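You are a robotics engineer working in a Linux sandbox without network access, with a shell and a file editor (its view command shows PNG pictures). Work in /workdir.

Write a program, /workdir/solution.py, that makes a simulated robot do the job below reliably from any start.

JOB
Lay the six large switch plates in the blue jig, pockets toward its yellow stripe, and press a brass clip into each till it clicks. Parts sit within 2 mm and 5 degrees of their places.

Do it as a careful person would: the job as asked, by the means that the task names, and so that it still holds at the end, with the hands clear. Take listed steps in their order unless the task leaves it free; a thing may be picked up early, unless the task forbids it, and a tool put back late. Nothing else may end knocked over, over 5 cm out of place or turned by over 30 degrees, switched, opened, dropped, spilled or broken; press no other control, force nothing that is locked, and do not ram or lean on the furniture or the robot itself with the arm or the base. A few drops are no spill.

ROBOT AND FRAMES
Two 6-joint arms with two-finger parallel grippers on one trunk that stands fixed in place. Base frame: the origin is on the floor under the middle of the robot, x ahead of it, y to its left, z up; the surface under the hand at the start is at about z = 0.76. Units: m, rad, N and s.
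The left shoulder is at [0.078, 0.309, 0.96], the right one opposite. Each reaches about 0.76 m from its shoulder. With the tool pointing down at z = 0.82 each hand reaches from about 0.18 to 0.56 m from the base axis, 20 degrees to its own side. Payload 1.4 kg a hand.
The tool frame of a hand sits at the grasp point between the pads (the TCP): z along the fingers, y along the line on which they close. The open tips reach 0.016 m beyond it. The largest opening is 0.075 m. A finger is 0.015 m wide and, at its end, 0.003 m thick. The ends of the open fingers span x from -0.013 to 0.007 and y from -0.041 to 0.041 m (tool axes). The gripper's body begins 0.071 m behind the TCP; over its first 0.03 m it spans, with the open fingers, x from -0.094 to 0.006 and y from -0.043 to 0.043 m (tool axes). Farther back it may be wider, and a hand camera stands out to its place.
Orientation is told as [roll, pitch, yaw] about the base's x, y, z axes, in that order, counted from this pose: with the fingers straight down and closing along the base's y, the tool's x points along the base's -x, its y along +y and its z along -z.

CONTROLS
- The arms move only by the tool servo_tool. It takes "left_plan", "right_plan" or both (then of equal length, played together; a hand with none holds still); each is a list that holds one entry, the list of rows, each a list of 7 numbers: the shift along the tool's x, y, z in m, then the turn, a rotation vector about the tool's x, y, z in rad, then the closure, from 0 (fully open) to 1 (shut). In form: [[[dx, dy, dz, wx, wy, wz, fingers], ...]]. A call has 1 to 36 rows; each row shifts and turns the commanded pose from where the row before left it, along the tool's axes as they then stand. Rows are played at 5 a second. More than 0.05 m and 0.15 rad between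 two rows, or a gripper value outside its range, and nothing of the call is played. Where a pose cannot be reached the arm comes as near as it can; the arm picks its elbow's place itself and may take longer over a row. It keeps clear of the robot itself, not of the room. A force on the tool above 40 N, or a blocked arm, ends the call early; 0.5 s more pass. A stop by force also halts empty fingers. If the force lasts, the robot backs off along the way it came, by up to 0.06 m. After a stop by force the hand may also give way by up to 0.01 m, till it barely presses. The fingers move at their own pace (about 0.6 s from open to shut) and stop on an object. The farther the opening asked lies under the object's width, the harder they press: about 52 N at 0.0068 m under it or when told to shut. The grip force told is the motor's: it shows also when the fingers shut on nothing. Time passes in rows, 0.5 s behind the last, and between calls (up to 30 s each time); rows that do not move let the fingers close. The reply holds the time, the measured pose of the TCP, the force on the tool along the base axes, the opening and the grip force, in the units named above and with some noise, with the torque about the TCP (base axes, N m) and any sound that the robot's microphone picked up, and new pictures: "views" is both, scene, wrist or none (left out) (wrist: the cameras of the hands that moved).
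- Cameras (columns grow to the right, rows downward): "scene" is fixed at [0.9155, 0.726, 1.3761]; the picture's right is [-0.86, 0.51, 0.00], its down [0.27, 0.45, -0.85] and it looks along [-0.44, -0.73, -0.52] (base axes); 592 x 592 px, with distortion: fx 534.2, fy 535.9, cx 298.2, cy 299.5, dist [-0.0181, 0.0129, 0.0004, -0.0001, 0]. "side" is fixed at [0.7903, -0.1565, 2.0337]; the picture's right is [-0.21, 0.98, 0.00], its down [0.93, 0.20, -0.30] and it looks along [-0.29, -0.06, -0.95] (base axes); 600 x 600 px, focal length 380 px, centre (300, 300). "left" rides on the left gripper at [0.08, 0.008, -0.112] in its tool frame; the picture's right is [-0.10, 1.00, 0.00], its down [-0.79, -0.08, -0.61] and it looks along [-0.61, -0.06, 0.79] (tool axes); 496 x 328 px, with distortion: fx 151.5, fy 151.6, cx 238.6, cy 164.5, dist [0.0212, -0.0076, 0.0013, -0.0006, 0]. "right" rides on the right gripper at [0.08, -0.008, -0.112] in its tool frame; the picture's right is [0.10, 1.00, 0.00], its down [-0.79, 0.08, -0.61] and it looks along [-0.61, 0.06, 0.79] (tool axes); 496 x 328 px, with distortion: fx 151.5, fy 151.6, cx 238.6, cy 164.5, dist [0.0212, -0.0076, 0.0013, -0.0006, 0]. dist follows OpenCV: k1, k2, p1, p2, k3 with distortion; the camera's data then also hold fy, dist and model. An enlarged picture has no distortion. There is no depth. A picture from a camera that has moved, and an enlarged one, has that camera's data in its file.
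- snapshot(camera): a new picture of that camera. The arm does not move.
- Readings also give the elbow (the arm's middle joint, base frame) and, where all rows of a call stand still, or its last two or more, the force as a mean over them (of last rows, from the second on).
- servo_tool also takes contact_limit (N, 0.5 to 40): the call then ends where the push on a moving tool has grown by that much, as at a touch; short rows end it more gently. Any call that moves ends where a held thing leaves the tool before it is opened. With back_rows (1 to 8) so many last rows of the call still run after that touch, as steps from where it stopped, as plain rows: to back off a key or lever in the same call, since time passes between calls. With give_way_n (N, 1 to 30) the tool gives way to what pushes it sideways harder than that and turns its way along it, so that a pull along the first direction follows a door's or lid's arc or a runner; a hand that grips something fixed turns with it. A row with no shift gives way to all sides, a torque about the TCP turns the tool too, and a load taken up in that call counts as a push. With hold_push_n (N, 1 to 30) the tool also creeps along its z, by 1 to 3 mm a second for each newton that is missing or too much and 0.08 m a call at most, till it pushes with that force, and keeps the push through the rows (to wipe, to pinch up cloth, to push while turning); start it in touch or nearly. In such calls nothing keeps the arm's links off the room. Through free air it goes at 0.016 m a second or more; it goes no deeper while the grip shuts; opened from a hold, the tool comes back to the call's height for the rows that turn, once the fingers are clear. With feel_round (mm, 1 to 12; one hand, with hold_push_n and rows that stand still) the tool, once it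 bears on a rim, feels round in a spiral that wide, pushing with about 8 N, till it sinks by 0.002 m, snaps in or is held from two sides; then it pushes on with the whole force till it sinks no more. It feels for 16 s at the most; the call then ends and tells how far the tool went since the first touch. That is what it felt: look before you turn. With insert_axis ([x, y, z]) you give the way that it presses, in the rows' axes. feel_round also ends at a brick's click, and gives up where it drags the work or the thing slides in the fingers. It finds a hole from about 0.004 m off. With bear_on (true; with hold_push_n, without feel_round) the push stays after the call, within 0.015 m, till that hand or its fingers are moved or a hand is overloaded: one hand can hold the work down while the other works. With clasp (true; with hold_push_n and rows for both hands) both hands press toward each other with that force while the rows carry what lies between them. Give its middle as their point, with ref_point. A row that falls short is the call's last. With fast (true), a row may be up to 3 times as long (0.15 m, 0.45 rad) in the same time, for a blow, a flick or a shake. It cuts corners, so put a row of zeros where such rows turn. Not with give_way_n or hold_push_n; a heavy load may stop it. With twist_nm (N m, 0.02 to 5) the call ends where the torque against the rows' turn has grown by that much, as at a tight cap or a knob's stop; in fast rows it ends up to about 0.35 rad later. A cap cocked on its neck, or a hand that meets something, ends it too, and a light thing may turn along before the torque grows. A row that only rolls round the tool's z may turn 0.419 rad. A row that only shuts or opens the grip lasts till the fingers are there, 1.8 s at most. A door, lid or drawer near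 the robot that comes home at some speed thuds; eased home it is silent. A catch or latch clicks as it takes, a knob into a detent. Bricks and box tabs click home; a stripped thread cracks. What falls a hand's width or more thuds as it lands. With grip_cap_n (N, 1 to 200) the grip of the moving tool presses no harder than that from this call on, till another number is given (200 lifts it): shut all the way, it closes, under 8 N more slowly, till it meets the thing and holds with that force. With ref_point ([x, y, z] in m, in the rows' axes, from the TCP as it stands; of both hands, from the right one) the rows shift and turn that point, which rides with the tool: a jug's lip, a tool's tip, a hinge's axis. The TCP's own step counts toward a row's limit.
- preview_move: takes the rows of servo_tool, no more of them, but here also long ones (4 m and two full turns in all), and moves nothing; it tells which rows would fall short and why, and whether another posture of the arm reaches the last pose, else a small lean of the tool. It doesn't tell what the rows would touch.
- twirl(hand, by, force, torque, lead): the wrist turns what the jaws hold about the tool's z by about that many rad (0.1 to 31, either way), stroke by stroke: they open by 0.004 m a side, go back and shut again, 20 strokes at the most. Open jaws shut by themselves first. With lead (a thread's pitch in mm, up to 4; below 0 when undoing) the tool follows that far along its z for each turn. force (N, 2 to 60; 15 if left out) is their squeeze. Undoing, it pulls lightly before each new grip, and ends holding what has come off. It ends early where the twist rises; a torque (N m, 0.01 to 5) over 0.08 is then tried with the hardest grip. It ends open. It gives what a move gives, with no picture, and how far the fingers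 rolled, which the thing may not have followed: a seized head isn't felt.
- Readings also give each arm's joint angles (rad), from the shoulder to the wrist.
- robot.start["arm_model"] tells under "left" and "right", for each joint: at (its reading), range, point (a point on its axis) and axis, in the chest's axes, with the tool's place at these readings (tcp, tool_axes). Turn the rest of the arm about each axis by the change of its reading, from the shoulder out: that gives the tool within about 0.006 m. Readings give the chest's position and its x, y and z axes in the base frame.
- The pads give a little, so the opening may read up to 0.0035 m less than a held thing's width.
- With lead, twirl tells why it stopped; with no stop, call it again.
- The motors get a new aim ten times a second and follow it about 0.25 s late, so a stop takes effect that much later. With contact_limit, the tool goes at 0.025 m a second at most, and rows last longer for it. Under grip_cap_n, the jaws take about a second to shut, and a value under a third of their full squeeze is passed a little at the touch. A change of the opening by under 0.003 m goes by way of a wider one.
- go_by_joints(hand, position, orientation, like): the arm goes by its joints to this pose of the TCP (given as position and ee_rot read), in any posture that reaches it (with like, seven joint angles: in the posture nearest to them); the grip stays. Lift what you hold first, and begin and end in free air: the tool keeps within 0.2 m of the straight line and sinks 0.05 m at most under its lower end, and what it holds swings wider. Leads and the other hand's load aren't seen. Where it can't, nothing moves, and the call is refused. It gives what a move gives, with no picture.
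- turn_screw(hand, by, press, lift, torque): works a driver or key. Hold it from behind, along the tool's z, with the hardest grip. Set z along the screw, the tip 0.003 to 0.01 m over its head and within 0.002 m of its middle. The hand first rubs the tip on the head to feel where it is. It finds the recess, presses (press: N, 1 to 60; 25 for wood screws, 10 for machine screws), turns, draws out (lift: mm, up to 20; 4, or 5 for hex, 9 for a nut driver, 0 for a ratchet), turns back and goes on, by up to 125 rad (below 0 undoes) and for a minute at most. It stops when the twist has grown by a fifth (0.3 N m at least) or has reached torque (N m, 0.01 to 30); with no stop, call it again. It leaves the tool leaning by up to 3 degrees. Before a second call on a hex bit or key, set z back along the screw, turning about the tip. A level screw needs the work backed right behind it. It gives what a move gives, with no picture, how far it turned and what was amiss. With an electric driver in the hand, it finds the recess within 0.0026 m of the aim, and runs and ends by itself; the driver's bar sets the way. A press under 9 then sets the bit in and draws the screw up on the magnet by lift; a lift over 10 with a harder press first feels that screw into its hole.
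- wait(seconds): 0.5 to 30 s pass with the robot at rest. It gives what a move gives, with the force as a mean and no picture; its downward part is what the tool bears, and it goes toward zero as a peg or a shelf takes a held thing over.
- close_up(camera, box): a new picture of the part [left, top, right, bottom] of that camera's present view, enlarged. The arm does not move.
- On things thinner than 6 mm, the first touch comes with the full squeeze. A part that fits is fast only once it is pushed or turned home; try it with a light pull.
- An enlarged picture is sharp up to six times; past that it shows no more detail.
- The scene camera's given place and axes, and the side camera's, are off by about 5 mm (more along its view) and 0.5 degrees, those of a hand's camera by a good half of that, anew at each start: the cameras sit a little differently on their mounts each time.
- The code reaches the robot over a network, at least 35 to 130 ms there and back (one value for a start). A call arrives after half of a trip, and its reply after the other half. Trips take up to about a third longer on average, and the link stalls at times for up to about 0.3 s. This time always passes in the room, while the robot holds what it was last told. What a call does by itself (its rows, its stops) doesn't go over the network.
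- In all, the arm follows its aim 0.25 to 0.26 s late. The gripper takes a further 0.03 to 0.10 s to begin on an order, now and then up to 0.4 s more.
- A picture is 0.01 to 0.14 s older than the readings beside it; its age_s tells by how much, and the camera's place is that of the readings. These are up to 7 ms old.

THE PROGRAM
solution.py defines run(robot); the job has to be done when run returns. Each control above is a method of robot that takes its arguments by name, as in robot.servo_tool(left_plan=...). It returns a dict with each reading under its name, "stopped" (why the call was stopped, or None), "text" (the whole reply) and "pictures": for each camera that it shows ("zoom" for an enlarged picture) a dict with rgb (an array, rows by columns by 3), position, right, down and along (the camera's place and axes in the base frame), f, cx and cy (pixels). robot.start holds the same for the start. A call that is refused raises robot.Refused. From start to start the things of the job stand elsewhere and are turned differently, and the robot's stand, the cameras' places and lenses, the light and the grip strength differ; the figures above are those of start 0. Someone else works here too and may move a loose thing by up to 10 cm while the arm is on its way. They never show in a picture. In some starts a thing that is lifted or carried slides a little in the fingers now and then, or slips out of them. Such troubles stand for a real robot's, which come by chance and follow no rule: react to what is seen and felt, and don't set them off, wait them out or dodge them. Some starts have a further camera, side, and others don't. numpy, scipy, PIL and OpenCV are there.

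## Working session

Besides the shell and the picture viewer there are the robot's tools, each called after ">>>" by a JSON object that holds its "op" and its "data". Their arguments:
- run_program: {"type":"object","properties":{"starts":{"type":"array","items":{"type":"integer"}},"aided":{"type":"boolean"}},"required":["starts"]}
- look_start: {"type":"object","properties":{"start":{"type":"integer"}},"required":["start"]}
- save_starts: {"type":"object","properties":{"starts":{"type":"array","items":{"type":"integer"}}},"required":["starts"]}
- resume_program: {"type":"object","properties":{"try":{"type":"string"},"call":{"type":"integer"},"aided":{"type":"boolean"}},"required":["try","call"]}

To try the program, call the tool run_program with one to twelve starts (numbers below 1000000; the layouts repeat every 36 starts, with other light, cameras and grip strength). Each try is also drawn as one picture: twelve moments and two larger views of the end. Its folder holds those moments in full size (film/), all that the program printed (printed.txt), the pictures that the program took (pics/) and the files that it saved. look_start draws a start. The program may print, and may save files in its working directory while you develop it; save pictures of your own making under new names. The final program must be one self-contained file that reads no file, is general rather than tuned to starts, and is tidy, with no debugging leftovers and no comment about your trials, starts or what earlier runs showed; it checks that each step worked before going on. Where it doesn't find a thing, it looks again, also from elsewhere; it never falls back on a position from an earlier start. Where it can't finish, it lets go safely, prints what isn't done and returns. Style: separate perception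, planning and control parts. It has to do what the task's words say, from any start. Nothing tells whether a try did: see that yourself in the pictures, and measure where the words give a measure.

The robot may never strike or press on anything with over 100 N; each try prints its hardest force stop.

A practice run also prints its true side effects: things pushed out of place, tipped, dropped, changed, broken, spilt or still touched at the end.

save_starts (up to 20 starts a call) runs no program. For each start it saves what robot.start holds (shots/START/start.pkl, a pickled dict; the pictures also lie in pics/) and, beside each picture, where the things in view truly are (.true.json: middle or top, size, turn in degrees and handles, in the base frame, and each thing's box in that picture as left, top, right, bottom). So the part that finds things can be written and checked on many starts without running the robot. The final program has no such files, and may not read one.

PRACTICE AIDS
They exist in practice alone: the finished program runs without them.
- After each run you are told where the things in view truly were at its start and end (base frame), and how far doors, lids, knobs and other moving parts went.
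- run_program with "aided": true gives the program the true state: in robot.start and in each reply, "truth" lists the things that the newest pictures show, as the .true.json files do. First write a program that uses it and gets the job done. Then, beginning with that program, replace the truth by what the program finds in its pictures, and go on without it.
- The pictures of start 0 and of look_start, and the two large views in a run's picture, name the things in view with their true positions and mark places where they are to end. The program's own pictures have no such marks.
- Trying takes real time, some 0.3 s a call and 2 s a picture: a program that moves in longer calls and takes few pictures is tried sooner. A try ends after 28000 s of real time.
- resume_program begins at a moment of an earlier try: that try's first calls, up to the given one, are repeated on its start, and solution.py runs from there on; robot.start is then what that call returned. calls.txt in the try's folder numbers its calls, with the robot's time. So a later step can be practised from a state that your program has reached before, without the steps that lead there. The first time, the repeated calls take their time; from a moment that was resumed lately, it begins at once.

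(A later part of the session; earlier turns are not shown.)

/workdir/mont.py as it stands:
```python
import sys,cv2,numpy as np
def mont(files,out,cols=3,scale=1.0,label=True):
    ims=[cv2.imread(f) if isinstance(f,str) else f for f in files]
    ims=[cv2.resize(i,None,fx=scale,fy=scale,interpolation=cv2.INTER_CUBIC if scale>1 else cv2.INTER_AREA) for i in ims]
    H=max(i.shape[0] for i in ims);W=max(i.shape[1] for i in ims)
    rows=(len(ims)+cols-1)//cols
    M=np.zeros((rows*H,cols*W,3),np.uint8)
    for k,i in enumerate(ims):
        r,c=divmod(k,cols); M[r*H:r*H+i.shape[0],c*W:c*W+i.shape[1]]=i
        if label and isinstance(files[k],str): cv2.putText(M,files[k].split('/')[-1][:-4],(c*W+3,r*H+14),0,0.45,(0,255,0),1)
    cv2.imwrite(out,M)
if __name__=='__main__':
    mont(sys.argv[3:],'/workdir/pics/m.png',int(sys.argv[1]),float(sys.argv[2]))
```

```bash
cd /workdir; cat src/d_ctl.py; sed -n 1,290p src/e_job.py
```

```text
# ======================================================================
# Control of one arm
# ======================================================================

def read_pose(position, angles):
    return make_pose(position, Rotation.from_euler("xyz", angles).as_matrix() @ POINTING_DOWN)


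def camera_pose(shot):
    axes = np.column_stack([shot["right"], shot["down"], shot["along"]])
    return make_pose(shot["position"], Rotation.from_matrix(axes).as_matrix())


def between(a, b, step, turn):
    """Poses on the straight way from a to b, ending with b."""
    change = step_between(a, b)
    count = int(np.ceil(max(np.linalg.norm(change[:3]) / step, np.linalg.norm(change[3:]) / turn, 1e-6)))
    return [nudged(a, change * (i + 1) / count) for i in range(count)]


class Arm:
    """One arm with its hand and camera.  Poses are actual ones unless called nominal."""

    # How far friction makes each joint trail its aim.
    LAG = np.array([3.7, 15.5, 10.0, 10.0, 9.5, 6.8]) * 1e-3
    MOST_ROWS = 36

    def __init__(self, robot, name):
        self.robot, self.name = robot, name
        self.side = 1 if name == "left" else -1
        self.lens = robot.start["pictures"][name]
        self.aim = read_pose(robot.start[name + "_position"], robot.start[name + "_ee_rot"])
        self.model = ArmModel(self.side, inverse(self.aim) @ camera_pose(self.lens))
        self.q, self.play = self.model.solve(self.aim), np.zeros(6)
        self.opening, self.closure = robot.start[name + "_opening"], 0.0
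        self.mount_doubt = 8 * MM
        self.trim = np.zeros(3)
        self.lift, self.clicks = 0.0, 0

    @property
    def pose(self):
        return self.model.actual(self.q, self.play)

    @property
    def holding(self):
        return self.closure == 1 and self.opening > 6 * MM

    def holds(self, width):
        return self.holding and -4.5 * MM < self.opening - width < 1.5 * MM

    @property
    def fingertips(self):
        corners = [(x, side * (self.opening / 2 + 1.5 * MM), TIP_Z) for x in (TIP_FRONT, TIP_BACK) for side in (-1, 1)]
        return carry(self.pose, corners)

    def call(self, control, **arguments):
        try:
            return control(**arguments)
        except self.robot.Refused as refusal:
            raise Setback(f"the robot refused: {refusal}") from refusal

    def read(self, reply):
        q = self.model.solve(read_pose(reply[self.name + "_position"], reply[self.name + "_ee_rot"]))
        self.play = np.clip(self.play + (q - self.q) / 0.004, -1, 1)
        self.q, self.opening, self.lift = q, reply[self.name + "_opening"], reply[self.name + "_force"][2]
        for sound in re.findall("snap|click|pop", str(reply.get("heard"))):
            self.clicks += -1 if sound == "pop" else 1

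    def look(self, points, margin=0.0):
        """An enlarged picture that shows these points with some margin round them."""
        camera = self.pose @ self.model.mount
        local = carry(inverse(camera), points)
        depth = np.maximum(local[:, 2:], 0.02)
        pixels = local[:, :2] / depth * self.lens["f"] + (self.lens["cx"], self.lens["cy"])
        border = margin / depth * self.lens["f"]
        frame = np.array(self.lens["rgb"].shape[1::-1], float)
        low, high = (pixels - border).min(0).clip(0, frame), (pixels + border).max(0).clip(0, frame)
        size = frame * np.clip(((high - low) / frame).max(), 1 / 6, 0.9)
        corner = np.clip((low + high - size) / 2, 0, frame - size)
        shot = self.call(self.robot.close_up, camera=self.name, box=[*map(float, corner), *map(float, corner + size)])
        picture = Picture(shot["pictures"]["zoom"], camera)
        picture.hide_hand(self.pose, self.opening, self.mount_doubt)
        return picture

    def play_rows(self, aims, rest=0):
        """Send the motors through nominal poses, then rest for some rows."""
        steps, last = [], self.aim
        for aim in aims:
            for pose in between(last, aim, 0.048, 0.145):
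                steps.append(step_between(last, pose))
                last = pose
        rows = [[*map(float, step), float(self.closure)] for step in steps + [np.zeros(6)] * rest]
        for first in range(0, len(rows), self.MOST_ROWS):
            reply = self.call(self.robot.servo_tool, **{self.name + "_plan": [rows[first:first + self.MOST_ROWS]]})
            self.read(reply)
            if reply["stopped"] or "out of reach" in reply["text"]:
                self.aim, self.trim = self.model.nominal(self.q), np.zeros(3)
                raise Setback(f"the {self.name} arm stopped: {reply['stopped'] or 'out of reach'}")
        self.aim = last

    def follow(self, joints, rest=1):
        """Go through these motor angles, aiming ahead of each joint by its lag."""
        aims, at = [], self.q
        for q in np.clip(joints, self.model.LOWER_LIMITS, self.model.UPPER_LIMITS):
            aims.append(self.model.nominal(q + self.LAG * np.clip((q - at) / 0.003, -1, 1)))
            at = np.clip(at, q - 0.003, q + 0.003)
        self.play_rows(aims, rest)

    def swing(self, q):
        """Go by the joints, for long moves high above the table."""
        count = int(np.abs(q - self.q) @ (12, 12, 9, 7, 7, 6)) + 1
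        self.follow([self.q + (q - self.q) * (i + 1) / count for i in range(count)])

    def travel(self, *poses, step=0.03, rest=1):
        """Go along straight lines through these poses."""
        way, last = [], self.pose
        for pose in poses:
            way += between(last, pose, step, 0.12)
            last = pose
        self.follow([self.model.motors(pose) for pose in way], rest)

    def rise(self, clearance):
        """Lift the hand that far above the table, drawing it in where the arm is stretched."""
        lack = clearance - lowest_point(self.model, self.pose)
        if lack > 5 * MM:
            self.travel(plan_lift(self.model, self.pose, lack), rest=0)

    def set_opening(self, opening, rest=2):
        self.closure = float(np.clip(1 - opening / FULL_OPENING, 0, 1))
        self.play_rows([], rest)

    def press_home(self):
        """Aim ever deeper until something clicks; the soft joints turn the depth into force."""
        start, clicks = self.model.nominal(self.q), self.clicks
        for depth in np.arange(10, 35, 6) * MM:
            self.play_rows(between(self.aim, raised(start, -depth), 3 * MM, 0.05), rest=1)
            DBG('press', depth=depth, lift=self.lift, z=self.pose[2, 3], clicked=self.clicks > clicks)
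            if self.clicks > clicks or self.lift > 30:
                return

    def ease(self):
        """Stop pushing sideways and bear down only lightly, so that the hand stays where it is."""
        self.play_rows(between(self.aim, raised(self.model.nominal(self.q), -8 * MM), 8 * MM, 0.05))

    def withdraw(self, gap):
        """Glide up from beside a part; that a part which was let go stays behind may stop the arm once."""
        way = plan_glide(self.model, self.pose, gap)[::-1]
        try:
            self.travel(*way, step=5 * MM, rest=0)
        except Setback:
            self.travel(way[-1], step=5 * MM, rest=0)

    def release(self):
        self.ease()
        self.set_opening(self.opening + 12 * MM)
        self.withdraw(3 * MM)

    def set_trim(self, trim):
        """Shift all further aims by so much."""
        trim = np.clip(trim, -7 * MM, 7 * MM)
        self.aim, self.trim = make_pose(self.trim - trim) @ self.aim, trim

    def correct(self, target):
        """Learn from what the hand has missed a pose by."""
        outward = rot_z(self.q[0])
        self.set_trim(self.trim + outward @ ((0.6, 1.0, 0.7) * (outward.T @ (target - self.pose)[:3, 3])))

    def approach(self, target, tolerance, gap=GAPS[0], tries=4):
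        """Glide to a pose, again and again until the hand is within `tolerance`; tells whether it is within twice that."""
        far, near = plan_glide(self.model, target, gap)
        trim = self.trim
        for attempt in range(tries):
            if attempt:
                self.correct(target)
            self.travel(*[near] * (attempt > 0), far, near, target, step=5 * MM)
            DBG('approach', name=self.name, miss=rot_z(-self.model.bearing(target[:3, 3])) @ (target - self.pose)[:3, 3], attempt=attempt, q=self.q, trim=self.trim)
            miss = np.abs((target - self.pose)[:3, 3] / tolerance).max()
            if miss < 1:
                break
        if miss > 2:
            self.set_trim(trim)
        return miss < 2


# ======================================================================
# The job
# ======================================================================

class Bench:
    """What is known of the work place, and the moves of the empty hands that find it out."""

    # Views for calibration: place along the jig toward the arm's side, span, tilt, turn, roll.
    CALIBRATION_VIEWS = ((0.04, 0.30, 0, 0.5, 0.0), (0.05, 0.25, 0, -0.6, 0.15), (0.0, 0.26, 0.5, 0.0, 0.0),
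                         (-0.08, 0.25, 0.6, 0.3, 0.0), (-0.03, 0.24, 0.1, 0.9, -0.2), (0.05, 0.22, 0, 1.4, 0.0),
                         (0.06, 0.21, 0, 0.6, 0.0))

    # How far to each side of the jig the hands look for parts.
    WIDTH = 0.56

    def __init__(self, robot):
        self.arms = [Arm(robot, "left"), Arm(robot, "right")]
        self.models = [arm.model for arm in self.arms]
        self.calibration = Calibration()
        self.clutter = Clutter()
        self.loose = []
        self.seated = {PLATE: set(), CLIP: set()}
        self.leads = {PLATE: [], CLIP: []}
        self.disturbed = set()

    @property
    def jig(self):
        return self.calibration.jig

    @property
    def clicks(self):
        return sum(arm.clicks for arm in self.arms)

    def open_slots(self, kind):
        """The slots that are ready for a part of this kind."""
        return [slot for slot in (SLOTS if kind is PLATE else sorted(self.seated[PLATE])) if slot not in self.seated[kind]]

    def stock(self, kind):
        """The loose parts of a kind that are worth trying, the least tried first."""
        return sorted((part for part in self.loose if part.kind is kind and not part.hopeless), key=lambda part: len(part.failed))

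    def missing(self, kind):
        return len(SLOTS) - len(self.seated[kind]) - len(self.stock(kind))

    def undone(self):
        lacking = [f"slot {slot + 1} lacks its {kind.name}" for kind in self.seated for slot in SLOTS
                   if slot not in self.seated[kind]]
        return lacking + ["not all clips have clicked"] * (self.clicks < len(self.seated[CLIP]))

    def arm_of(self, model):
        return next(arm for arm in self.arms if arm.model is model)

    def nearest_arm(self, point):
        return min(self.arms, key=lambda arm: np.linalg.norm(point - arm.model.base))

    def within_reach(self, point):
        near = np.hypot(*(point - self.nearest_arm(point).model.base)[:2]) < ArmModel.REACH
        return near and abs(point[1] - self.jig[1, 3]) < self.WIDTH + 0.05

    def free_space(self, kind):
        return FreeSpace(kind, self.obstacles(), self.clutter, self.jig)

    def obstacles(self, but=None):
        table = min(TABLE_Z, carry(but.pose, but.kind.corners)[:, 2].min()) if but else TABLE_Z
        boxes = [(make_pose((0, 0, table - 0.1)), np.array([4, 4, 0.1])), (raised(self.jig, -JIG_SIZE[2]), JIG_SIZE)]
        boxes += [(self.jig @ seat_pose(kind, slot), kind.size) for kind in self.seated for slot in self.seated[kind]]
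        return Obstacles(boxes + [(part.pose, part.kind.size) for part in self.loose if part is not but])

    def park(self, arm):
        if arm.holding:
            arm.release()
        if np.abs(arm.q - park_joints(arm.side)).max() > 0.1:
            arm.rise(0.08)
            arm.swing(park_joints(arm.side))

    def fly(self, arm, pose):
        """Take an empty hand to a pose above the things on the table, with the other arm out of the way."""
        for other in self.arms:
            if other is not arm:
                self.park(other)
        q = arm.model.motors(pose)
        for clearance in (0.04, 0.06, 0.09, 0.12):
            arm.rise(clearance)
            way = [arm.model.actual(arm.q + (q - arm.q) * share) for share in np.linspace(0.1, 0.9, 9)]
            if min(lowest_point(arm.model, step) for step in way) > 0.034:
                break
        arm.swing(q)

    def find_jig(self, arm):
        for x, y in ((0.42, 0.0), (0.42, 0.12), (0.42, -0.12), (0.55, 0.0), (0.34, 0.0)):
            point = np.array([x, y, TABLE_Z])
            pose = plan_view(arm.model, point, 0.34, turn=0.3 * arm.side, clearance=0.12)
            if pose is not None:
                self.fly(arm, pose)
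                picture = arm.look([point], 0.22)
                fit = find_jig(picture)
                DBG('findjig', picture=picture, fit=fit, edges=jig_edges())
                if fit:
                    self.calibration.add_jig(arm.model, arm.q, arm.play, picture, fit.pose)
                    self.calibration.solve([arm.model])
                    return
        raise Setback("the jig is not to be seen")

    def view_jig(self, arm):
        known = len(self.calibration.jig_views[arm.model]) > 2
        picture = arm.look(carry(self.jig, JIG_CORNERS), 0.015 if known else 0.05)
        fit = fit_jig(picture, self.jig)
        DBG('jig', picture=picture, fit=fit, edges=jig_edges())
        if fit.score > 0.8 and fit.seen > 0.4:
            self.calibration.add_jig(arm.model, arm.q, arm.play, picture, fit.pose)
            self.calibration.solve([arm.model])

    def view_fingertips(self, arm):
        """Look at the fingertips with the jig's blue face behind them."""
        for along, back in ((0.04, 0.008), (0.02, 0.0), (0.05, 0.016), (0.0, 0.008)):
            point = carry(self.jig, (-back, along * arm.side, 0))
            poses = [view_pose(arm.model, point, yaw_of(self.jig), tilt, 0.195, 30 * DEG) for tilt in (0, 0.15, 0.3)]
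            self.fly(arm, next((pose for pose in poses if arm.model.slack(pose) > 0.02), poses[-1]))
            self.view_jig(arm)
            views = []
            for opening in (0.02, 0.062):
                arm.set_opening(opening, rest=4)
                picture = arm.look(carry(arm.pose, fingertip_points(arm.opening)), 0.012)
                pixels = find_fingertips(picture, self.jig)
                DBG('tips', picture=picture, pixels=pixels, opening=arm.opening, name=arm.name)
                if pixels is not None:
                    views.append((arm.opening, picture, pixels))
            if len(views) == 2:
                for view in views:
                    self.calibration.add_tips(arm.model, *view)
                self.calibration.solve([arm.model])
                if np.abs(self.calibration.misses(arm.model, self.jig)[-2:]).max() < 4:
                    arm.mount_doubt = 0.4 * MM
                    return
                self.calibration.tip_views[arm.model].clear()
        raise Setback(f"the {arm.name} camera does not show its fingertips")

    def touch_jig(self, arm):
        """Rest the fingertips on the jig on both sides of a slot, to learn how far they reach."""
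        rest = self.jig @ make_pose((0, 1.5 * SLOT_PITCH * arm.side, TIP_Z), hand_rotation(0))
        if strain(arm.model, rest) > 4:
            return
        arm.closure = 1 - (SLOT_PITCH - 3 * MM) / FULL_OPENING
        self.fly(arm, plan_lift(arm.model, rest, 0.045))
        arm.approach(raised(rest, 3 * MM), 3 * MM)
        arm.travel(raised(rest, -6 * MM), step=2 * MM)
        picture = arm.look(carry(rest, [(0, 0, TIP_Z)]), 0.07)
        fit = track_jig(picture, self.jig, ())
        DBG('touch', picture=picture, fit=fit, edges=jig_edges(), tip=carry(inverse(fit.pose) @ arm.pose, (0, 0, TIP_Z)), by_model=carry(inverse(self.jig) @ arm.pose, (0, 0, TIP_Z)), lift=arm.lift)
        if fit.score > 0.8 and arm.pose[2, 3] > rest[2, 3] - 4 * MM:
            self.calibration.add_jig(arm.model, arm.q, arm.play, picture, fit.pose)
            self.calibration.add_touch(arm.model, picture, fit.pose)
        arm.closure = 0.0
        arm.rise(0.04)

    def calibrate(self):
        """Learn the jig's place, and where each hand and its camera truly are."""
        for arm in self.arms:
            self.find_jig(arm)
            for number, (along, span, tilt, turn, roll) in enumerate(self.CALIBRATION_VIEWS):
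                if number == 3:
                    self.view_fingertips(arm)
                point = carry(self.jig, (0, along * arm.side, 0))
                pose = plan_view(arm.model, point, span, tilt, turn * arm.side, roll * arm.side)
                if pose is not None:
                    self.fly(arm, pose)
                    self.view_jig(arm)
            self.touch_jig(arm)
            self.calibration.solve(self.models[:self.arms.index(arm) + 1])
        DBG('cal', jig=self.jig, errors=[a.model.errors for a in self.arms], misses=[[round(float(abs(x).max()), 1) for x in self.calibration.misses(a.model, self.jig)] for a in self.arms])

    def note(self, kind, fit):
        """Bring the list of loose parts up to date with a fit; gives the part, or None if it is fast in a plate."""
        if kind is CLIP and self.clicks > len(self.seated[CLIP]):
            for slot in self.open_slots(CLIP):
                if distance(fit.pose, self.jig @ seat_pose(CLIP, slot)) < 6 * MM:
                    self.seated[CLIP].add(slot)
                    return None
            if any(part.kind is PLATE and distance(fit.pose, part.pose @ CLIP_IN_PLATE) < 8 * MM for part in self.loose):
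                return None
        part = next((part for part in self.loose if part.kind is kind
                     and distance(part.pose @ kind.middle, fit.pose @ kind.middle) < 0.9 * kind.size[1]), None)
        if part is None:
            part = Part(kind, fit.pose)
            self.loose.append(part)
        part.pose, part.askew = fit.pose if fit.askew else levelled(fit.pose, part.pose, kind.period), fit.askew
        return part

    def view(self, arm, point, span, margin, **view):
        """A picture of a place from `span` away, or None if the arm has no way to take it."""
        pose = plan_view(arm.model, point, span, **view)
        if pose is None:
            return None
        arm.closure = 0.0
        self.fly(arm, pose)
        return arm.look([point], margin)

    def examine(self, arm, point, close=False, askew=None, **view):
        """Look at the table round a point and give the loose parts there; those of the kind `askew` may lie anyhow."""
        point = np.r_[point[0], np.clip(point[1], self.jig[1, 3] - self.WIDTH, self.jig[1, 3] + self.WIDTH), TABLE_Z]
        span, margin, half = (0.22, 0.055, 0.05) if close else (0.3, 0.09, 0.14)
        picture = self.view(arm, point, span, margin, **view)
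        if picture is None:
            return []
        jig = self.sight_jig(picture)
        seen = [self.note(kind, fit) for kind, filled in self.seated.items() if len(filled) < len(SLOTS)
                for fit in find_parts(picture, kind, point[:2], half, jig, filled, kind is askew)
                if self.within_reach(fit.pose[:3, 3])]
        seen = list(filter(None, seen))
        self.clutter.add(picture, [carry(part.pose, part.kind.corners) for part in seen])
        DBG('examine', picture=picture, point=point, askew=askew, close=close, seated={k.name: set(v) for k, v in self.seated.items()}, fits=[dict(kind=p.kind.name, pose=p.pose, score=p.askew, seen=0) for p in seen])
        return seen

    def survey(self):
        for arm in reversed(self.arms):
            for point in survey_points(arm.model):
                self.examine(arm, point)

    def lose(self, kind, way, askew):
        """Note that a part is somewhere along a way or near its end, and whether it may lie askew."""
        self.leads[kind] = way[::-1] + points_round(way[-1])
        if askew:
            self.disturbed.add(kind)

    def scan(self, point, askew, attempt):
        """Look round a point from afar, at each attempt from another side; gives the loose parts there."""
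        return self.examine(self.nearest_arm(point), point, askew=askew, turn=0.4 * ((attempt + 1) % 3 - 1))

    def search(self, kind, attempt):
        """Follow the leads until no part of a kind is missing."""
        points, self.leads[kind] = self.leads[kind], []
        for point in points:
            self.scan(point, kind if kind in self.disturbed else None, attempt)
            if self.missing(kind) <= 0:
                return

    def search_everywhere(self, kind, attempt):
        self.leads[kind] = list(carry(self.jig, grid([0], (-100, 0, 100), [0])))
        self.leads[kind] += [point for arm in self.arms for point in survey_points(arm.model, (attempt + 2) % 3 - 1)]
        if attempt > 1:
            self.disturbed.add(kind)
        self.search(kind, attempt)

    def clip_solids(self, slots):
        return [carry(self.jig @ seat_pose(CLIP, slot), CLIP.corners) for slot in slots]

    def sight_jig(self, picture, covers=()):
        """The jig's pose as a picture shows it, apart from what some solids cover."""
        return track_jig(picture, self.jig, self.seated[PLATE], [*self.clip_solids(self.seated[CLIP]), *covers]).pose

    def unseated(self, picture, slot, kinds):
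        """Those of some kinds that a picture does not show in their seats in a slot."""
        clips = self.clip_solids(self.seated[CLIP] | {slot} if self.clicks else ())
        jig = self.sight_jig(picture, clips + [carry(self.jig @ slot_pose(slot), PLATE.corners)])
        DBG('check', slot=slot)
        return [kind for kind in kinds if not (plate_sits(picture, jig @ slot_pose(slot), clips) if kind is PLATE else
                                               clip_sits(picture, jig @ seat_pose(CLIP, slot)))]

    def check(self, slot, kinds):
        """Those of some kinds that are not seen in a slot, neither from one side nor from another."""
        point = carry(self.jig @ slot_pose(slot), (0, 0, PLATE.size[2]))
        arm = self.nearest_arm(point)
        for turn, tilt in ((0.0, 0.25), (0.6, 0.1), (-0.5, 0.1)):
            picture = self.view(arm, point, 0.2, 0.05, turn=turn * arm.side, tilt=tilt) if kinds else None
            if picture:
                kinds = self.unseated(picture, slot, kinds)
        return kinds

    def push_clip(self, slot):
        """Press the clip that lies in a slot's pocket down with shut fingertips."""
        model, tool = plan_push(self.models, self.jig @ seat_pose(CLIP, slot))
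        arm = self.arm_of(model)
        arm.closure = 1.0
        self.fly(arm, plan_lift(model, plan_glide(model, tool)[0], 0.015))
        picture = arm.look(carry(self.jig @ slot_pose(slot), PLATE.corners), 0.03)
        tool = self.sight_jig(picture, self.clip_solids([slot])) @ inverse(self.jig) @ tool
        arm.approach(raised(tool, 5 * MM), 1.5 * MM)
        arm.travel(tool, step=2 * MM)
        DBG('push', slot=slot, picture=arm.look(carry(self.jig @ slot_pose(slot), PLATE.corners), 0.01), miss=(tool - arm.pose)[:3, 3])
        arm.press_home()
        arm.ease()
        arm.withdraw(3 * MM)

    def audit(self, slots=SLOTS):
        """Look at what has been seated in some slots, strike off what is not in place, and press in clips that have popped."""
        for slot in slots:
            amiss = self.check(slot, [kind for kind in self.seated if slot in self.seated[kind]])
            if amiss:
```

```bash
cd /workdir; sed -n 290,622p src/e_job.py; cat src/z_debug.py src/x7.py src/x5.py src/x6.py
```

```text
            if amiss:
                print(f"The {amiss[0].name} of slot {slot + 1} is not in its seat.")
                self.lose(amiss[0], [(self.jig @ slot_pose(slot))[:3, 3]], askew=True)
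                for kind in {amiss[0], CLIP}:
                    self.seated[kind].discard(slot)
        for slot in slots:
            if slot in self.seated[CLIP] and self.clicks < len(self.seated[CLIP]):
                self.push_clip(slot)


class Handling:
    """The steps by which an arm makes one move."""

    CARRY_HEIGHT = {PLATE: 0.03, CLIP: 0.036}
    SEAT_SLACK = {PLATE: 1.3 * MM, CLIP: 2.2 * MM}

    # How much lower the motors tell resting fingertips to be, and how that changes with a radian of tilt.
    FLEX, FLEX_BY_TILT = 0.4 * MM, -2.7 * MM

    def __init__(self, bench, arm, move):
        self.bench, self.arm, self.move = bench, arm, move
        self.part, self.kind, self.grasp = move.part, move.part.kind, move.grasp
        self.clicks = bench.clicks
        self.held = None
        self.at_seat = False

    @property
    def clicked(self):
        return self.kind is CLIP and self.bench.clicks > self.clicks

    def hover(self):
        """Bring the open hand over the part and take a last look at it; gives the picture."""
        arm, part, grasp = self.arm, self.part, self.grasp
        arm.closure = 1 - min((grasp.width + 2 * grasp.gap) / FULL_OPENING, 1)
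        hover = plan_glide(arm.model, part.foot @ grasp.hold)[0]
        self.bench.fly(arm, plan_lift(arm.model, plan_glide(arm.model, hover)[0], 5 * MM))
        arm.travel(hover, step=6 * MM)
        arm.correct(hover)
        picture = arm.look(carry(part.pose, self.kind.corners), 0.01)
        if not part.askew:
            picture = picture.without([carry(self.bench.sight_jig(picture), JIG_TOP)])
        fit = fit_lying(picture, self.kind, part.pose)
        DBG('hover', picture=picture, fit=fit, kind=self.kind, was=part.pose, askew=part.askew)
        if fit.score < 0.45:
            raise Setback(f"the {self.kind.name} is not under the hand")
        part.pose = fit.pose if part.askew else levelled(fit.pose, part.pose, self.kind.period)
        return picture

    def reach(self, tool, tolerance):
        """Bring the open fingers down beside the part, to within `tolerance` of the right height."""
        sideways = min(self.grasp.gap / 2, 2.5 * MM)
        if not self.arm.approach(tool, (sideways, sideways, tolerance), self.grasp.gap, 7):
            raise Setback(f"the fingers do not get down beside the {self.kind.name}")

    def feel_floor(self):
        """Rest the open fingers on the table beside the part; gives how much higher than expected that is."""
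        arm, tool = self.arm, self.part.pose @ self.grasp.hold
        self.reach(tool, 3 * MM)
        arm.travel(raised(tool, -self.grasp.height - 8 * MM), step=3 * MM)
        rise = arm.fingertips[:, 2].min() + self.FLEX + self.FLEX_BY_TILT * self.grasp.tilt - self.part.pose[2, 3]
        DBG('floor', kind=self.kind, rise=rise, z=self.part.pose[2, 3], lift=arm.lift, name=arm.name, tilt=self.grasp.tilt, tool=arm.pose)
        arm.travel(plan_glide(arm.model, tool, self.grasp.gap)[1], step=6 * MM, rest=0)
        if abs(rise) > 6 * MM:
            raise Setback(f"the {self.kind.name} does not stand free on the table")
        return rise

    def pick(self):
        """Take hold of a part that stands on the table, at a well known height."""
        arm, part = self.arm, self.part
        picture = self.hover()
        part.pose = picture.slid(part.pose, self.feel_floor())
        self.reach(part.pose @ self.grasp.hold, 0.9 * MM if self.move.slot is not None else 2 * MM)
        arm.set_opening(0, rest=3)
        self.held = squared(inverse(arm.pose) @ part.pose, self.grasp.quarter)
        DBG('grip', miss=(part.pose @ self.grasp.hold - arm.pose)[:3, 3], opening=arm.opening, width=self.grasp.width)
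        if not arm.holds(self.grasp.width):
            raise Setback(f"the fingers did not close on the {self.kind.name}")

    def pick_askew(self):
        """Take hold of a part that lies anyhow, as deep as the fingers get."""
        arm, before = self.arm, self.part.pose
        foot = self.part.foot
        self.hover()
        tool = self.part.pose @ inverse(before) @ foot @ self.grasp.hold
        self.reach(raised(tool, 7 * MM), 2 * MM)
        arm.travel(raised(tool, -1 * MM), step=2 * MM)
        arm.set_opening(0, rest=3)
        DBG('grip', miss=(tool - arm.pose)[:3, 3], opening=arm.opening, width=self.grasp.width)
        if not arm.holding:
            raise Setback(f"the fingers did not close on the {self.kind.name}")

    def bring(self, tool, foot_z):
        """Carry the held part across to over a tool pose at which its foot would be at `foot_z`."""
        arm = self.arm
        height = max(TABLE_Z + self.CARRY_HEIGHT[self.kind] - foot_z, arm.pose[2, 3] + 0.02 - tool[2, 3])
        arm.travel(*plan_carry(arm.model, arm.pose, tool, height))
        if not arm.holding:
            raise Setback(f"the {self.kind.name} has left the fingers")

    def put_down(self, tool):
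        """Lower the held part until it rests on the table, and let go."""
        arm = self.arm
        self.bring(tool, TABLE_Z)
        arm.travel(raised(tool, 6 * MM), step=5 * MM, rest=0)
        arm.travel(raised(tool, -9 * MM), step=2.5 * MM)
        DBG('putdown', z=arm.pose[2, 3] - tool[2, 3], lift=arm.lift)
        if arm.pose[2, 3] > tool[2, 3] + 7 * MM:
            self.bench.clutter.mark(tool)
            raise Setback(f"something is in the way under the {self.kind.name}")
        arm.release()

    def put_aside(self):
        """Put the held part on a free spot, to take hold of it anew."""
        arm, part = self.arm, self.part
        arm.ease()
        hold = self.grasp.hold if self.held is None else inverse(self.held)
        goal = plan_spot(arm.model, arm.pose, hold, self.bench.free_space(self.kind),
                         upright_holds([arm.model], part.size), arm.pose[:3, 3])
        self.put_down(part.foot @ hold if goal is None else goal)

    def measure(self, thorough):
        """From one picture, find how the part lies in the fingers; gives the picture and the seat's pose."""
        bench, arm, kind = self.bench, self.arm, self.kind
        if not arm.holds(self.grasp.width):
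            raise Setback(f"the {kind.name} is not square in the fingers")
        slot = carry(bench.jig @ slot_pose(self.move.slot), PLATE.corners)
        picture = arm.look(np.r_[slot, carry(arm.pose @ self.held, kind.corners)], 0.018)
        fit = fit_held(picture, kind, arm.pose @ self.held, self.grasp.quarter, thorough)
        DBG('held', picture=picture, fit=fit, kind=kind, was=arm.pose @ self.held, tool=arm.pose)
        self.held = inverse(arm.pose) @ fit.pose
        jig = track_jig(picture, bench.jig, bench.seated[PLATE], [carry(fit.pose, kind.corners)])
        DBG('track', picture=picture, fit=jig, edges=jig_edges(bench.seated[PLATE]), was=bench.jig)
        return picture, jig.pose @ inverse(bench.jig) @ self.move.goal

    def work_in(self, way):
        """Take the held part along a way into its seat; tells whether it has gone in."""
        arm = self.arm
        arm.approach(way[0], (1.5 * MM, 1.5 * MM, 2 * MM))
        arm.travel(*way[1:], step=2.5 * MM)
        picture, seat = self.measure(thorough=False)
        part = arm.pose @ self.held
        height = part[2, 3] - seat[2, 3]
        aside = min(distance(seat, part), distance(seat, picture.slid(part, -height)))
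        DBG('inserted', kind=self.kind, off=step_between(seat, part) * 1e3, aside=aside, lift=arm.lift, clicked=self.clicked, slot=self.move.slot)
        sunk = aside < self.SEAT_SLACK[self.kind] and height < self.kind.seat_depth - 1.2 * MM
        return sunk or self.kind is PLATE and outline_fits(picture, seat)

    def insert(self):
        """Carry the held part to its seat, work it in, and let go."""
        arm, goal = self.arm, self.move.goal
        self.bring(goal @ inverse(self.held), goal[2, 3])
        self.at_seat = True
        for attempt in range(4):
            _, seat = self.measure(thorough=True)
            ways = plan_insertions(arm.model, self.kind, seat, self.held)
            if not ways:
                break
            way = ways[attempt // 2 % len(ways)]
            if self.work_in(way):
                if self.kind is PLATE:
                    return arm.release()
                if not self.clicked:
                    arm.press_home()
            if not self.clicked:
                arm.ease()
                arm.play_rows([], rest=2)
            if self.clicked:
                return arm.release()
            arm.travel(plan_lift(arm.model, arm.pose, 0.008), plan_glide(arm.model, way[0])[0], step=4 * MM)
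        raise Setback(f"the {self.kind.name} does not go into its seat")

    def confirm_seated(self):
        """See that the part sits; of a clip, also that it has stayed clicked and that its plate still sits."""
        bench, arm, kind, slot = self.bench, self.arm, self.kind, self.move.slot
        arm.closure = 0.0
        arm.travel(plan_lift(arm.model, arm.pose, 0.02))
        picture = arm.look(carry(bench.jig @ slot_pose(slot), PLATE.corners), 0.02)
        if bench.check(slot, bench.unseated(picture, slot, {PLATE, kind})):
            raise Setback(f"the {kind.name} does not sit in its seat")
        if kind is CLIP and not self.clicked:
            bench.push_clip(slot)
            if not self.clicked:
                raise Setback("the clip has popped up and does not click in again")
        bench.seated[kind].add(slot)
        if bench.clicks > len(bench.seated[CLIP]) and not bench.unseated(picture, slot, [CLIP]):
            bench.seated[CLIP].add(slot)

    def make(self):
        part = self.part
        part.failed.append((self.arm.side, self.grasp.quarter))
        if part.askew:
            self.pick_askew()
        else:
            self.pick()
        self.bench.loose.remove(part)
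        if self.move.slot is None:
            self.put_down(self.move.goal)
        else:
            self.insert()
            self.confirm_seated()

    def abandon(self):
        """After a setback, put down what the hand still holds and take the hand clear."""
        arm = self.arm
        for _ in range(3):
            if not arm.holding or self.clicked:
                break
            with suppress(Setback):
                self.put_aside()
        if arm.holding:
            arm.release()
        elif lowest_point(arm.model, arm.pose) < 0.03:
            arm.withdraw(3 * MM)


class Job:
    """Chooses the moves, and finds the parts again when one of them goes wrong."""

    def __init__(self, robot):
        self.bench = Bench(robot)
        self.confirmed = set()
        self.setbacks = 0
        self.searches = {PLATE: 0, CLIP: 0}

    def report(self, setback):
        self.setbacks += 1
        DBG('setback', text=str(setback))
        print(f"Setback: {setback}.")

    def insist(self, step):
        for _ in range(2):
            try:
                return step()
            except Setback as setback:
                self.report(setback)
        return step()

    def plan(self, kind):
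        """The next move: parts that lie askew come first, since they may be in the way."""
        bench, models = self.bench, self.bench.models
        parts, space = bench.stock(kind), bench.free_space(kind)
        for part in parts:
            move = part.askew and plan_rescue(models, part, bench.obstacles(but=part), space)
            if move:
                return move
        grasps = {part: {model: plan_grasps(model, part, bench.obstacles(but=part)) for model in models}
                  for part in parts if not part.askew}
        return plan_move(models, grasps, bench.open_slots(kind), bench.jig, space)

    def confirm(self, arm, part):
        """Look at a part again before reaching for it, closely and if need be from afar."""
        bench, place = self.bench, part.pose[:3, 3]
        askew = part.kind if part.askew or part.failed else None
        broadside = np.clip(wrapped(yaw_of(part.pose) + np.pi / 2 - arm.model.bearing(place), np.pi), -0.9, 0.9)
        views = [dict(turn=turn + broadside * part.askew, tilt=0.2 * part.askew, angle=20 * DEG)
                 for turn in np.roll((0.0, 0.5, -0.5), len(part.failed))[:2]]
        if not (any(part in bench.examine(arm, place, True, askew, **view) for view in views)
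                or part in bench.scan(place, askew, self.setbacks)):
            bench.loose.remove(part)
            bench.lose(part.kind, [place], part.askew)
            raise Setback(f"a {part.kind.name} is no longer where it was")
        self.confirmed.add(part)

    def make(self, move):
        bench, arm, part = self.bench, self.bench.arm_of(move.model), move.part
        DBG('move', kind=part.kind, arm=arm.name, grasp=(move.grasp.quarter, move.grasp.tilt, move.grasp.ahead, move.grasp.gap), cost=move.cost, slot=move.slot, pose=part.pose, goal=move.goal, askew=part.askew)
        handling, mishap = Handling(bench, arm, move), False
        self.confirmed.clear()
        try:
            handling.make()
        except Setback as setback:
            self.report(setback)
            mishap = True
            if arm.holding and part in bench.loose:
                bench.loose.remove(part)
            handling.abandon()
        if part not in bench.loose and (mishap or move.slot is None):
            bench.lose(part.kind, points_along(part.pose[:3, 3], arm.pose[:3, 3]), mishap or part.askew)
        if mishap and handling.at_seat:
            bench.audit([slot for slot in SLOTS if abs(slot - move.slot) <= 1])

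    def advance(self, kind):
        """Take one step toward seating all parts of a kind; tells whether there was one to take."""
        bench = self.bench
        if not bench.open_slots(kind):
            return False
        if bench.leads[kind]:
            bench.search(kind, self.setbacks)
            return True
        move = self.plan(kind)
        if move is None or bench.missing(kind) > 0 and not self.searches[kind]:
            if self.searches[kind] == 4:
                return False
            self.searches[kind] += 1
            bench.search_everywhere(kind, self.searches[kind])
        elif move.part in self.confirmed:
            self.make(move)
        else:
            self.confirm(bench.arm_of(move.model), move.part)
        return True

    def work(self):
        """Seat the plates, then the clips, until a last look at all slots changes nothing."""
        bench = self.bench
        self.insist(bench.calibrate)
        self.insist(bench.survey)
        for _ in range(200):
            try:
                if not self.advance(PLATE) and not self.advance(CLIP):
                    undone = bench.undone()
                    bench.audit()
                    if bench.undone() == undone:
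                        return
            except Setback as setback:
                self.report(setback)

    def finish(self):
        """Take both hands clear, and tell what is not done."""
        for arm in self.bench.arms:
            with suppress(Setback):
                self.insist(lambda: self.bench.park(arm))
        undone = self.bench.undone()
        print("Not done: " + "; ".join(undone) + "." if undone else "All six plates are in the jig with their clips clicked in.")


def run(robot):
    job = Job(robot)
    try:
        job.work()
    except Setback as setback:
        print(f"Giving up: {setback}.")
    finally:
        job.finish()


# ---- development harness (never part of the final file)
import pickle, traceback, time
np.set_printoptions(precision=3, suppress=True, linewidth=200)
LOG = []; LIMIT = 2800
STATE = dict(t=0.0, calls=0, truth=None)
def DBG(tag, **kw):
    e = dict(tag=tag, t=STATE['t'], call=STATE['calls'])
    for k, v in kw.items():
        if isinstance(v, Picture):
            v = dict(png=cv2.imencode('.jpg', v.rgb, [cv2.IMWRITE_JPEG_QUALITY, 97])[1], f=v.focal, centre=v.centre, pose=v.pose, hidden=cv2.imencode('.png', v.hidden)[1])
        elif isinstance(v, Fit): v = dict(vars(v))
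        elif isinstance(v, Kind): v = v.name
        elif isinstance(v, np.ndarray): v = v.astype(np.float32) if v.size > 100 else v.copy()
        e[k] = v
    LOG.append(e)
class Proxy:
    def __init__(s, robot): s._r = robot; s.start = robot.start; s.Refused = robot.Refused; STATE['truth'] = robot.start.get('truth')
    def __getattr__(s, n):
        f = getattr(s._r, n)
        def g(**kw):
            if STATE['t'] > LIMIT: raise KeyError('debug time limit')
            r = f(**kw); STATE['calls'] += 1; STATE['t'] = r.get('t', STATE['t'])
            LOG.append(dict(tag='call', n=n, t=STATE['t'], call=STATE['calls'], kw=kw, r={k: v for k, v in r.items() if k != 'pictures'}))
            return r
        return g
def guarded(body):
    def run(robot):
        t0 = time.process_time()
        try: body(Proxy(robot))
        except Exception: print(traceback.format_exc()[-900:])
        finally:
            pickle.dump(LOG, open('log.pkl', 'wb')); print('t %.0f calls %d cpu %.0f' % (STATE['t'], STATE['calls'], time.process_time() - t0))
    return run
if 'run' in globals(): run = guarded(run)

# ---- a plate and a clip are tipped on purpose, then righted (development only)
LIMIT = 1700
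def _tip(job, part):
    bench = job.bench
    job.confirm(bench.nearest_arm(part.pose[:3, 3]), part)
    true = part.pose
    if part.kind is CLIP and not part.askew:
        part.pose = CLIP.turned(true, rot_x(np.pi)); part.askew = True
        move = plan_rescue(bench.models, part, bench.obstacles(but=part), bench.free_space(part.kind))
        foot = part.foot; part.pose = true
        if abs(wrapped(yaw_of(foot) - yaw_of(part.foot))) > 1: part.pose = true @ make_pose(rotation=rot_z(np.pi))
    else:
        part.pose = part.kind.turned(true, rot_x(np.pi)); part.askew = True
        move = plan_rescue(bench.models, part, bench.obstacles(but=part), bench.free_space(part.kind))
    print('tip', part.kind.name, move and round(move.grasp.tilt / DEG))
    job.make(move)
    bench.search(part.kind, 0)
def _work(self):
    bench = self.bench
    self.insist(bench.calibrate); self.insist(bench.survey)
    for kind in (PLATE, CLIP):
        part = min(bench.stock(kind), key=lambda p: abs(np.hypot(*(p.pose[:3, 3] - bench.nearest_arm(p.pose[:3, 3]).model.base)[:2]) - 0.4))
        try:
            _tip(self, part)
            odd = [p for p in bench.stock(kind) if p.askew]
            print('after tip', [p.pose[:3, 2] for p in odd], bench.missing(kind), STATE['t'])
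            if odd and kind is PLATE: _tip(self, odd[0])
        except Setback as s: print(s)
        for _ in range(16):
            odd = [p for p in bench.stock(kind) if p.askew]
            if not odd and not bench.leads[kind]: break
            try: self.advance(kind)
            except Setback as s: self.report(s)
        print(kind.name, 'askew left', len(odd), 'missing', bench.missing(kind), STATE['t'])
Job.work = _work

# ---- deliberate drops (development only)
import random
_bring = Handling.bring
_rng = random.Random(); _drops = []
def _dropping(self, tool, foot_z):
    arm = self.arm
    if not _drops: _rng.seed(int(abs(arm.q).sum() * 1e6)); _drops.append(None)
    if self.move.slot is not None and _drops.count(self.kind) < 2 and len(self.bench.seated[self.kind]) >= 2 and _rng.random() < 0.6:
        _drops.append(self.kind)
        way = plan_carry(arm.model, arm.pose, tool, TABLE_Z + self.CARRY_HEIGHT[self.kind] - foot_z)
        k = max(1, len(way) - _rng.randrange(0, 5))
        arm.travel(*way[:k], rest=0)
        DBG('drop', kind=self.kind, pose=arm.pose @ self.held)
        arm.closure = 1 - (self.grasp.width + 8 * MM) / FULL_OPENING
        arm.travel(*(way[k:k + 3] or way[-1:]))
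        raise Setback('dropped on purpose')
    _bring(self, tool, foot_z)
Handling.bring = _dropping

# ---- clips are let go unclicked (development only)
_insert = Handling.insert; _lazies = []
def _lazy(self):
    if self.kind is PLATE or len(_lazies) >= 2: return _insert(self)
    _lazies.append(1)
    arm, goal = self.arm, self.move.goal
    self.bring(goal @ inverse(self.held), goal[2, 3])
    self.at_seat = True
    _, seat = self.measure(thorough=True)
    way = plan_insertions(arm.model, self.kind, seat, self.held)[0]
    way = way[:2] + [raised(p, 5 * MM) for p in way[2:]]
    self.work_in(way)
    arm.play_rows([arm.model.nominal(arm.q)])
    arm.set_opening(arm.opening + 12 * MM)
    arm.withdraw(3 * MM)
Handling.insert = _lazy
```

```bash
cd /workdir; cat /tmp/t9.py; cat dev/lib.py; cat dev/ed.py; cat dev/det5.py; cat dev/det4.py
```

```text
exec(open('/workdir/dev/lib.py').read())
cv2.setNumThreads(1)
K=pickle.load(open('/tmp/side.pkl','rb')); ims=[]
for s,J,e,at in K[::2]:
    p=pic(e['picture']); known=[carry(J,STRIPE)]; q=p.without([carry(J,JIG_TOP)])
    C=plate_candidates(q,e['point'][:2],0.05 if e['close'] else 0.14,TABLE_Z,known)
    near=[i for i,c in enumerate(C) if np.linalg.norm(c[:2,3]-at[:2])<0.03]
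    out=f"{s} {e['call']} cand {near}/{len(C)}"
    if near:
        start=C[near[0]]; turns = [rot_z(yaw) @ rot_x(roll) for yaw in (0, np.pi) for roll in (np.pi / 2, -np.pi / 2)] + [rot_x(np.pi)]
        places = around(start, np.arange(-7, 8) * 1.5 * MM, np.arange(-15, 16) * 1.3 * MM, [0], [0], [0], (-0.06, 0, 0.06))
        f=fit_tipped(q,PLATE,places,turns,known)[0]
        foot, (length, width, height) = lying_frame(f.pose, PLATE.size)
        outline = rectangle_edges(-length / 2 / MM, length / 2 / MM, width / 2 / MM, height / MM, (4, 4), 1.5)
        sides = [fit_edges(q, side, foot, SEATED / 5, (2, 1.5)).score for side in np.split(np.array(outline), 4)]
        pockets = [top_mark(q, PLATE, PLATE.turned(f.pose, flip)) for flip in (rot_x(np.pi), rot_y(np.pi))]
        out+=f" score {f.score:.2f} seen {f.seen:.2f} up {f.pose[:3,2]} sides {np.round(sides,2)} pk {np.round(pockets,2)} apart {apart(p,f.pose,J):.2f}"
        c=p.project(at); k=200/(p.scale(make_pose(at))*100)
        im=cv2.getRectSubPix(draw(p,[(PLATE.edges,f.pose)],k),(200,200),tuple(map(float,c*k))); cv2.putText(im,f"{s} {e['call']}",(2,12),0,.4,(0,0,255)); ims.append(im)
    print(out)
mont(ims,'pics/m.png',8,1)
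import sys,pickle,glob; sys.path.insert(0,'/workdir')
from mont import mont
for p in ['a_head','b_see','c_plan','d_ctl','e_job']: exec(open(f'/workdir/src/{p}.py').read())
np.set_printoptions(precision=3,suppress=True,linewidth=200)
def DBG(*a,**k): pass
def log(run): return pickle.load(open(glob.glob(f'/workdir/runs/{run}/log.pkl')[0],'rb'))
def pic(d):
    p=Picture(dict(rgb=cv2.imdecode(d['png'],1),f=d['f'],cx=d['centre'][0]+.5,cy=d['centre'][1]+.5),d['pose']); p.hidden=cv2.imdecode(d['hidden'],0); return p
def draw(p,items=(),k=1,text=''):
    im=cv2.resize(p.rgb[...,::-1],None,fx=k,fy=k,interpolation=cv2.INTER_CUBIC)
    cs,_=cv2.findContours(cv2.resize(p.hidden,None,fx=k,fy=k),cv2.RETR_LIST,cv2.CHAIN_APPROX_NONE); cv2.drawContours(im,cs,-1,(0,160,0),1)
    for edges,pose in items:
        mid=(edges[:,:3]+edges[:,3:6])/2; s=carry(inverse(pose),p.pose[:3,3])-mid; sh=(s*edges[:,6:9]).sum(1)>edges[:,9]*np.linalg.norm(s,axis=1)
        for a,b in p.project(carry(pose,edges[sh,:6].reshape(-1,2,3))):
            cv2.line(im,tuple((((a*.7+b*.3+.5)*k-.5)*16).astype(int)),tuple((((a*.3+b*.7+.5)*k-.5)*16).astype(int)),(0,0,255),1,cv2.LINE_AA,4)
    cv2.putText(im,text,(4,14),0,0.45,(0,0,0),3);cv2.putText(im,text,(4,14),0,0.45,(0,255,255),1)
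    return im
TR=pickle.load(open('/workdir/dev/truth.pkl','rb'))
import re
def sub(f,a,b,n=1):
    p=f'/workdir/src/{f}.py'; s=open(p).read(); assert s.count(a)>=1,(f,a[:60]); assert n==0 or s.count(a)==n,(f,a[:60],s.count(a)); open(p,'w').write(s.replace(a,b))
def fn(f,name,new,cls=False):
    p=f'/workdir/src/{f}.py'; s=open(p).read()
    m=re.search(r'^( *)(def|class) '+name+r'\b.*\n(?:\1 .*\n|\n(?=\n*\1 ))*',s,re.M); assert m,name
    e=m.end()
    if not new: e+=len(re.match(r'\n*',s[e:]).group())
    open(p,'w').write(s[:m.start()]+(new.strip('\n')+'\n' if new else '')+s[e:])
exec(open('/workdir/dev/lib.py').read())
# usage: det5.py kind stride runs... : re-run the askew search on logged pictures
import os,time,multiprocessing as mp
cv2.setNumThreads(1)
kind={'plate':PLATE,'clip':CLIP}[sys.argv[1]]
def crop(p,kind,pose,txt,S=200):
    c=p.project(carry(pose@kind.middle,[(0,0,0)]))[0]; k=S/(p.scale(pose)*(40 if kind is CLIP else 90))
    im=draw(p,[(kind.edges,pose)],k); t=p.project(carry(pose,[(0,0,.012),(0,0,.018)]))*k; cv2.arrowedLine(im,tuple(map(int,t[0])),tuple(map(int,t[1])),(0,255,0),2)
    im=cv2.getRectSubPix(im,(S,S),tuple(map(float,c*k)))
    for i,t in enumerate(txt.split('\n')): cv2.putText(im,t,(2,12+12*i),0,.4,(0,0,0),3); cv2.putText(im,t,(2,12+12*i),0,.4,(0,255,255))
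    return im
def one(a):
    run,J,e=a; p=pic(e['picture']); t0=time.time()
    jig=track_jig(p,J,e['seated']['plate'],[carry(J@seat_pose(CLIP,s),CLIP.corners) for s in e['seated']['clip']]).pose
    F=find_parts(p,kind,e['point'][:2],0.05 if e['close'] else 0.14,jig,e['seated'][kind.name],True); dt=time.time()-t0
    R=[crop(p,kind,f.pose,f"{run[9:]} {e['call']} {f.score:.2f}\n{'lvl' if lying_spread(f.pose) is not ASKEW else 'any'} z{(f.pose@kind.middle)[2,3]:.3f} up{f.pose[2,2]:.1f}") for f in F if f.askew]
    for o in e['fits']:
        if o['score'] and o['kind']==kind.name and not any(f.askew and distance(f.pose,o['pose'])<0.025 for f in F):
            R.append(crop(p,kind,o['pose'],f"{run[9:]} {e['call']} OLD\n{[round(float(f.score),2) for f in F if distance(f.pose,o['pose'])<0.025]}"))
    return R,dt
A=[]
for run in sys.argv[3:]:
    L=log(run); J=[e for e in L if e['tag']=='cal'][0]['jig']; A+=[(run,J,e) for e in L if e['tag']=='examine' and e['askew']==kind.name]
del L
with mp.Pool(2) as P: O=P.map(one,A[int(os.environ.get("OFF",0))::int(sys.argv[2])],1)
R=sum((o[0] for o in O),[]); print(len(O),len(R),'time',np.mean([o[1] for o in O]),max(o[1] for o in O))
mont(R[:70],'pics/m.png',10,1)
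exec(open('/workdir/dev/lib.py').read())
# detection over survey and confirm pictures; truth from layout (before anything of that kind moved)
import time,multiprocessing as mp
cv2.setNumThreads(1)
JT=pickle.load(open('dev/jigtrue.pkl','rb')); KIND={'plate':(PLATE,'large'),'clip':(CLIP,'brass')}[sys.argv[1]]
def one(run):
    kind,nm=KIND; L=log(run); s=int(run.split('start')[1])%36; J=[e for e in L if e['tag']=='cal'][0]['jig']
    W=J@inverse(make_pose((*JT[s],0.772))); tr=[W@make_pose((*t['centre'][:2],0.76),rot_z(t['yaw']*DEG)) for t in TR[s] if nm in t['name']]
    R=[]; last=[]; moved=False
    for e in L:
        if e['tag']=='move': moved=True
        if e['tag']=='grip': pass
        if e['tag']!='examine': continue
        if moved and (e['picture']['pose'][2,3]>1.0 or any(np.linalg.norm(e['point']-q)<0.003 for q in last) or min(distance(k,make_pose(e['point'])) for k in tr)>0.012): continue
        last.append(e['point']); p=pic(e['picture']); t0=time.time()
        F=[f for f in find_parts(p,kind,e["point"][:2],0.05 if moved else 0.14,track_jig(p,J,e.get("seated",{}).get("plate",())).pose,(),False) if (abs(carry(inverse(J),f.pose[:3,3])[:2])>JIG_SIZE[:2]/2).any()]; dt=time.time()-t0
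        hit=set()
        def crop(pose,txt,ov):
            c=p.project(carry(pose,[(0,0,.006)]))[0]; k=160/(p.scale(pose)*(45 if kind is CLIP else 90))
            im=cv2.getRectSubPix(draw(p,[(kind.edges,pose)]*ov,k),(160,160),tuple(map(float,c*k))); cv2.putText(im,txt,(2,12),0,.4,(0,0,255)); return im
        for f in F:
            i=min(range(6),key=lambda i:distance(tr[i],f.pose)); ok=distance(tr[i],f.pose)<0.013 and abs(wrapped(yaw_of(f.pose)-yaw_of(tr[i]),kind.period))<0.15
            if ok: hit.add(i)
            if ok or not moved: R.append(('tp' if ok else 'fp',f.score,crop(f.pose,f"{run[9:]} {e['call']} {'' if ok else 'FP'}{f.score:.2f}",1),dt))
        for i,k in enumerate(tr):
            px=p.project(carry(k,kind.corners)); vis=(px>4).all() and (px<(492,324)).all() and not p.sample(p.hidden,px[None]).any() and abs(k[:2,3]-e['point'][:2]).max()<(0.012 if moved else 0.13)
            if vis and i not in hit: R.append(('miss',0,crop(k,f"{run[9:]} {e['call']} miss",0),dt))
    return R
with mp.Pool(2) as P: R=sum(P.map(one,sys.argv[2:]),[])
tp=sorted([r for r in R if r[0]=='tp'],key=lambda r:r[1]); fp=sorted([r for r in R if r[0]=='fp'],key=lambda r:-r[1]); ms=[r for r in R if r[0]=='miss']
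print('tp',len(tp),np.percentile([r[1] for r in tp],[0,1,5,50]),'fp',len(fp),[round(float(r[1]),2) for r in fp[:12]],'miss',len(ms),'time',np.mean([r[3] for r in R]))
mont([r[2] for r in tp[:10]+fp[:10]+ms[:20]],'pics/m.png',10,1)
```

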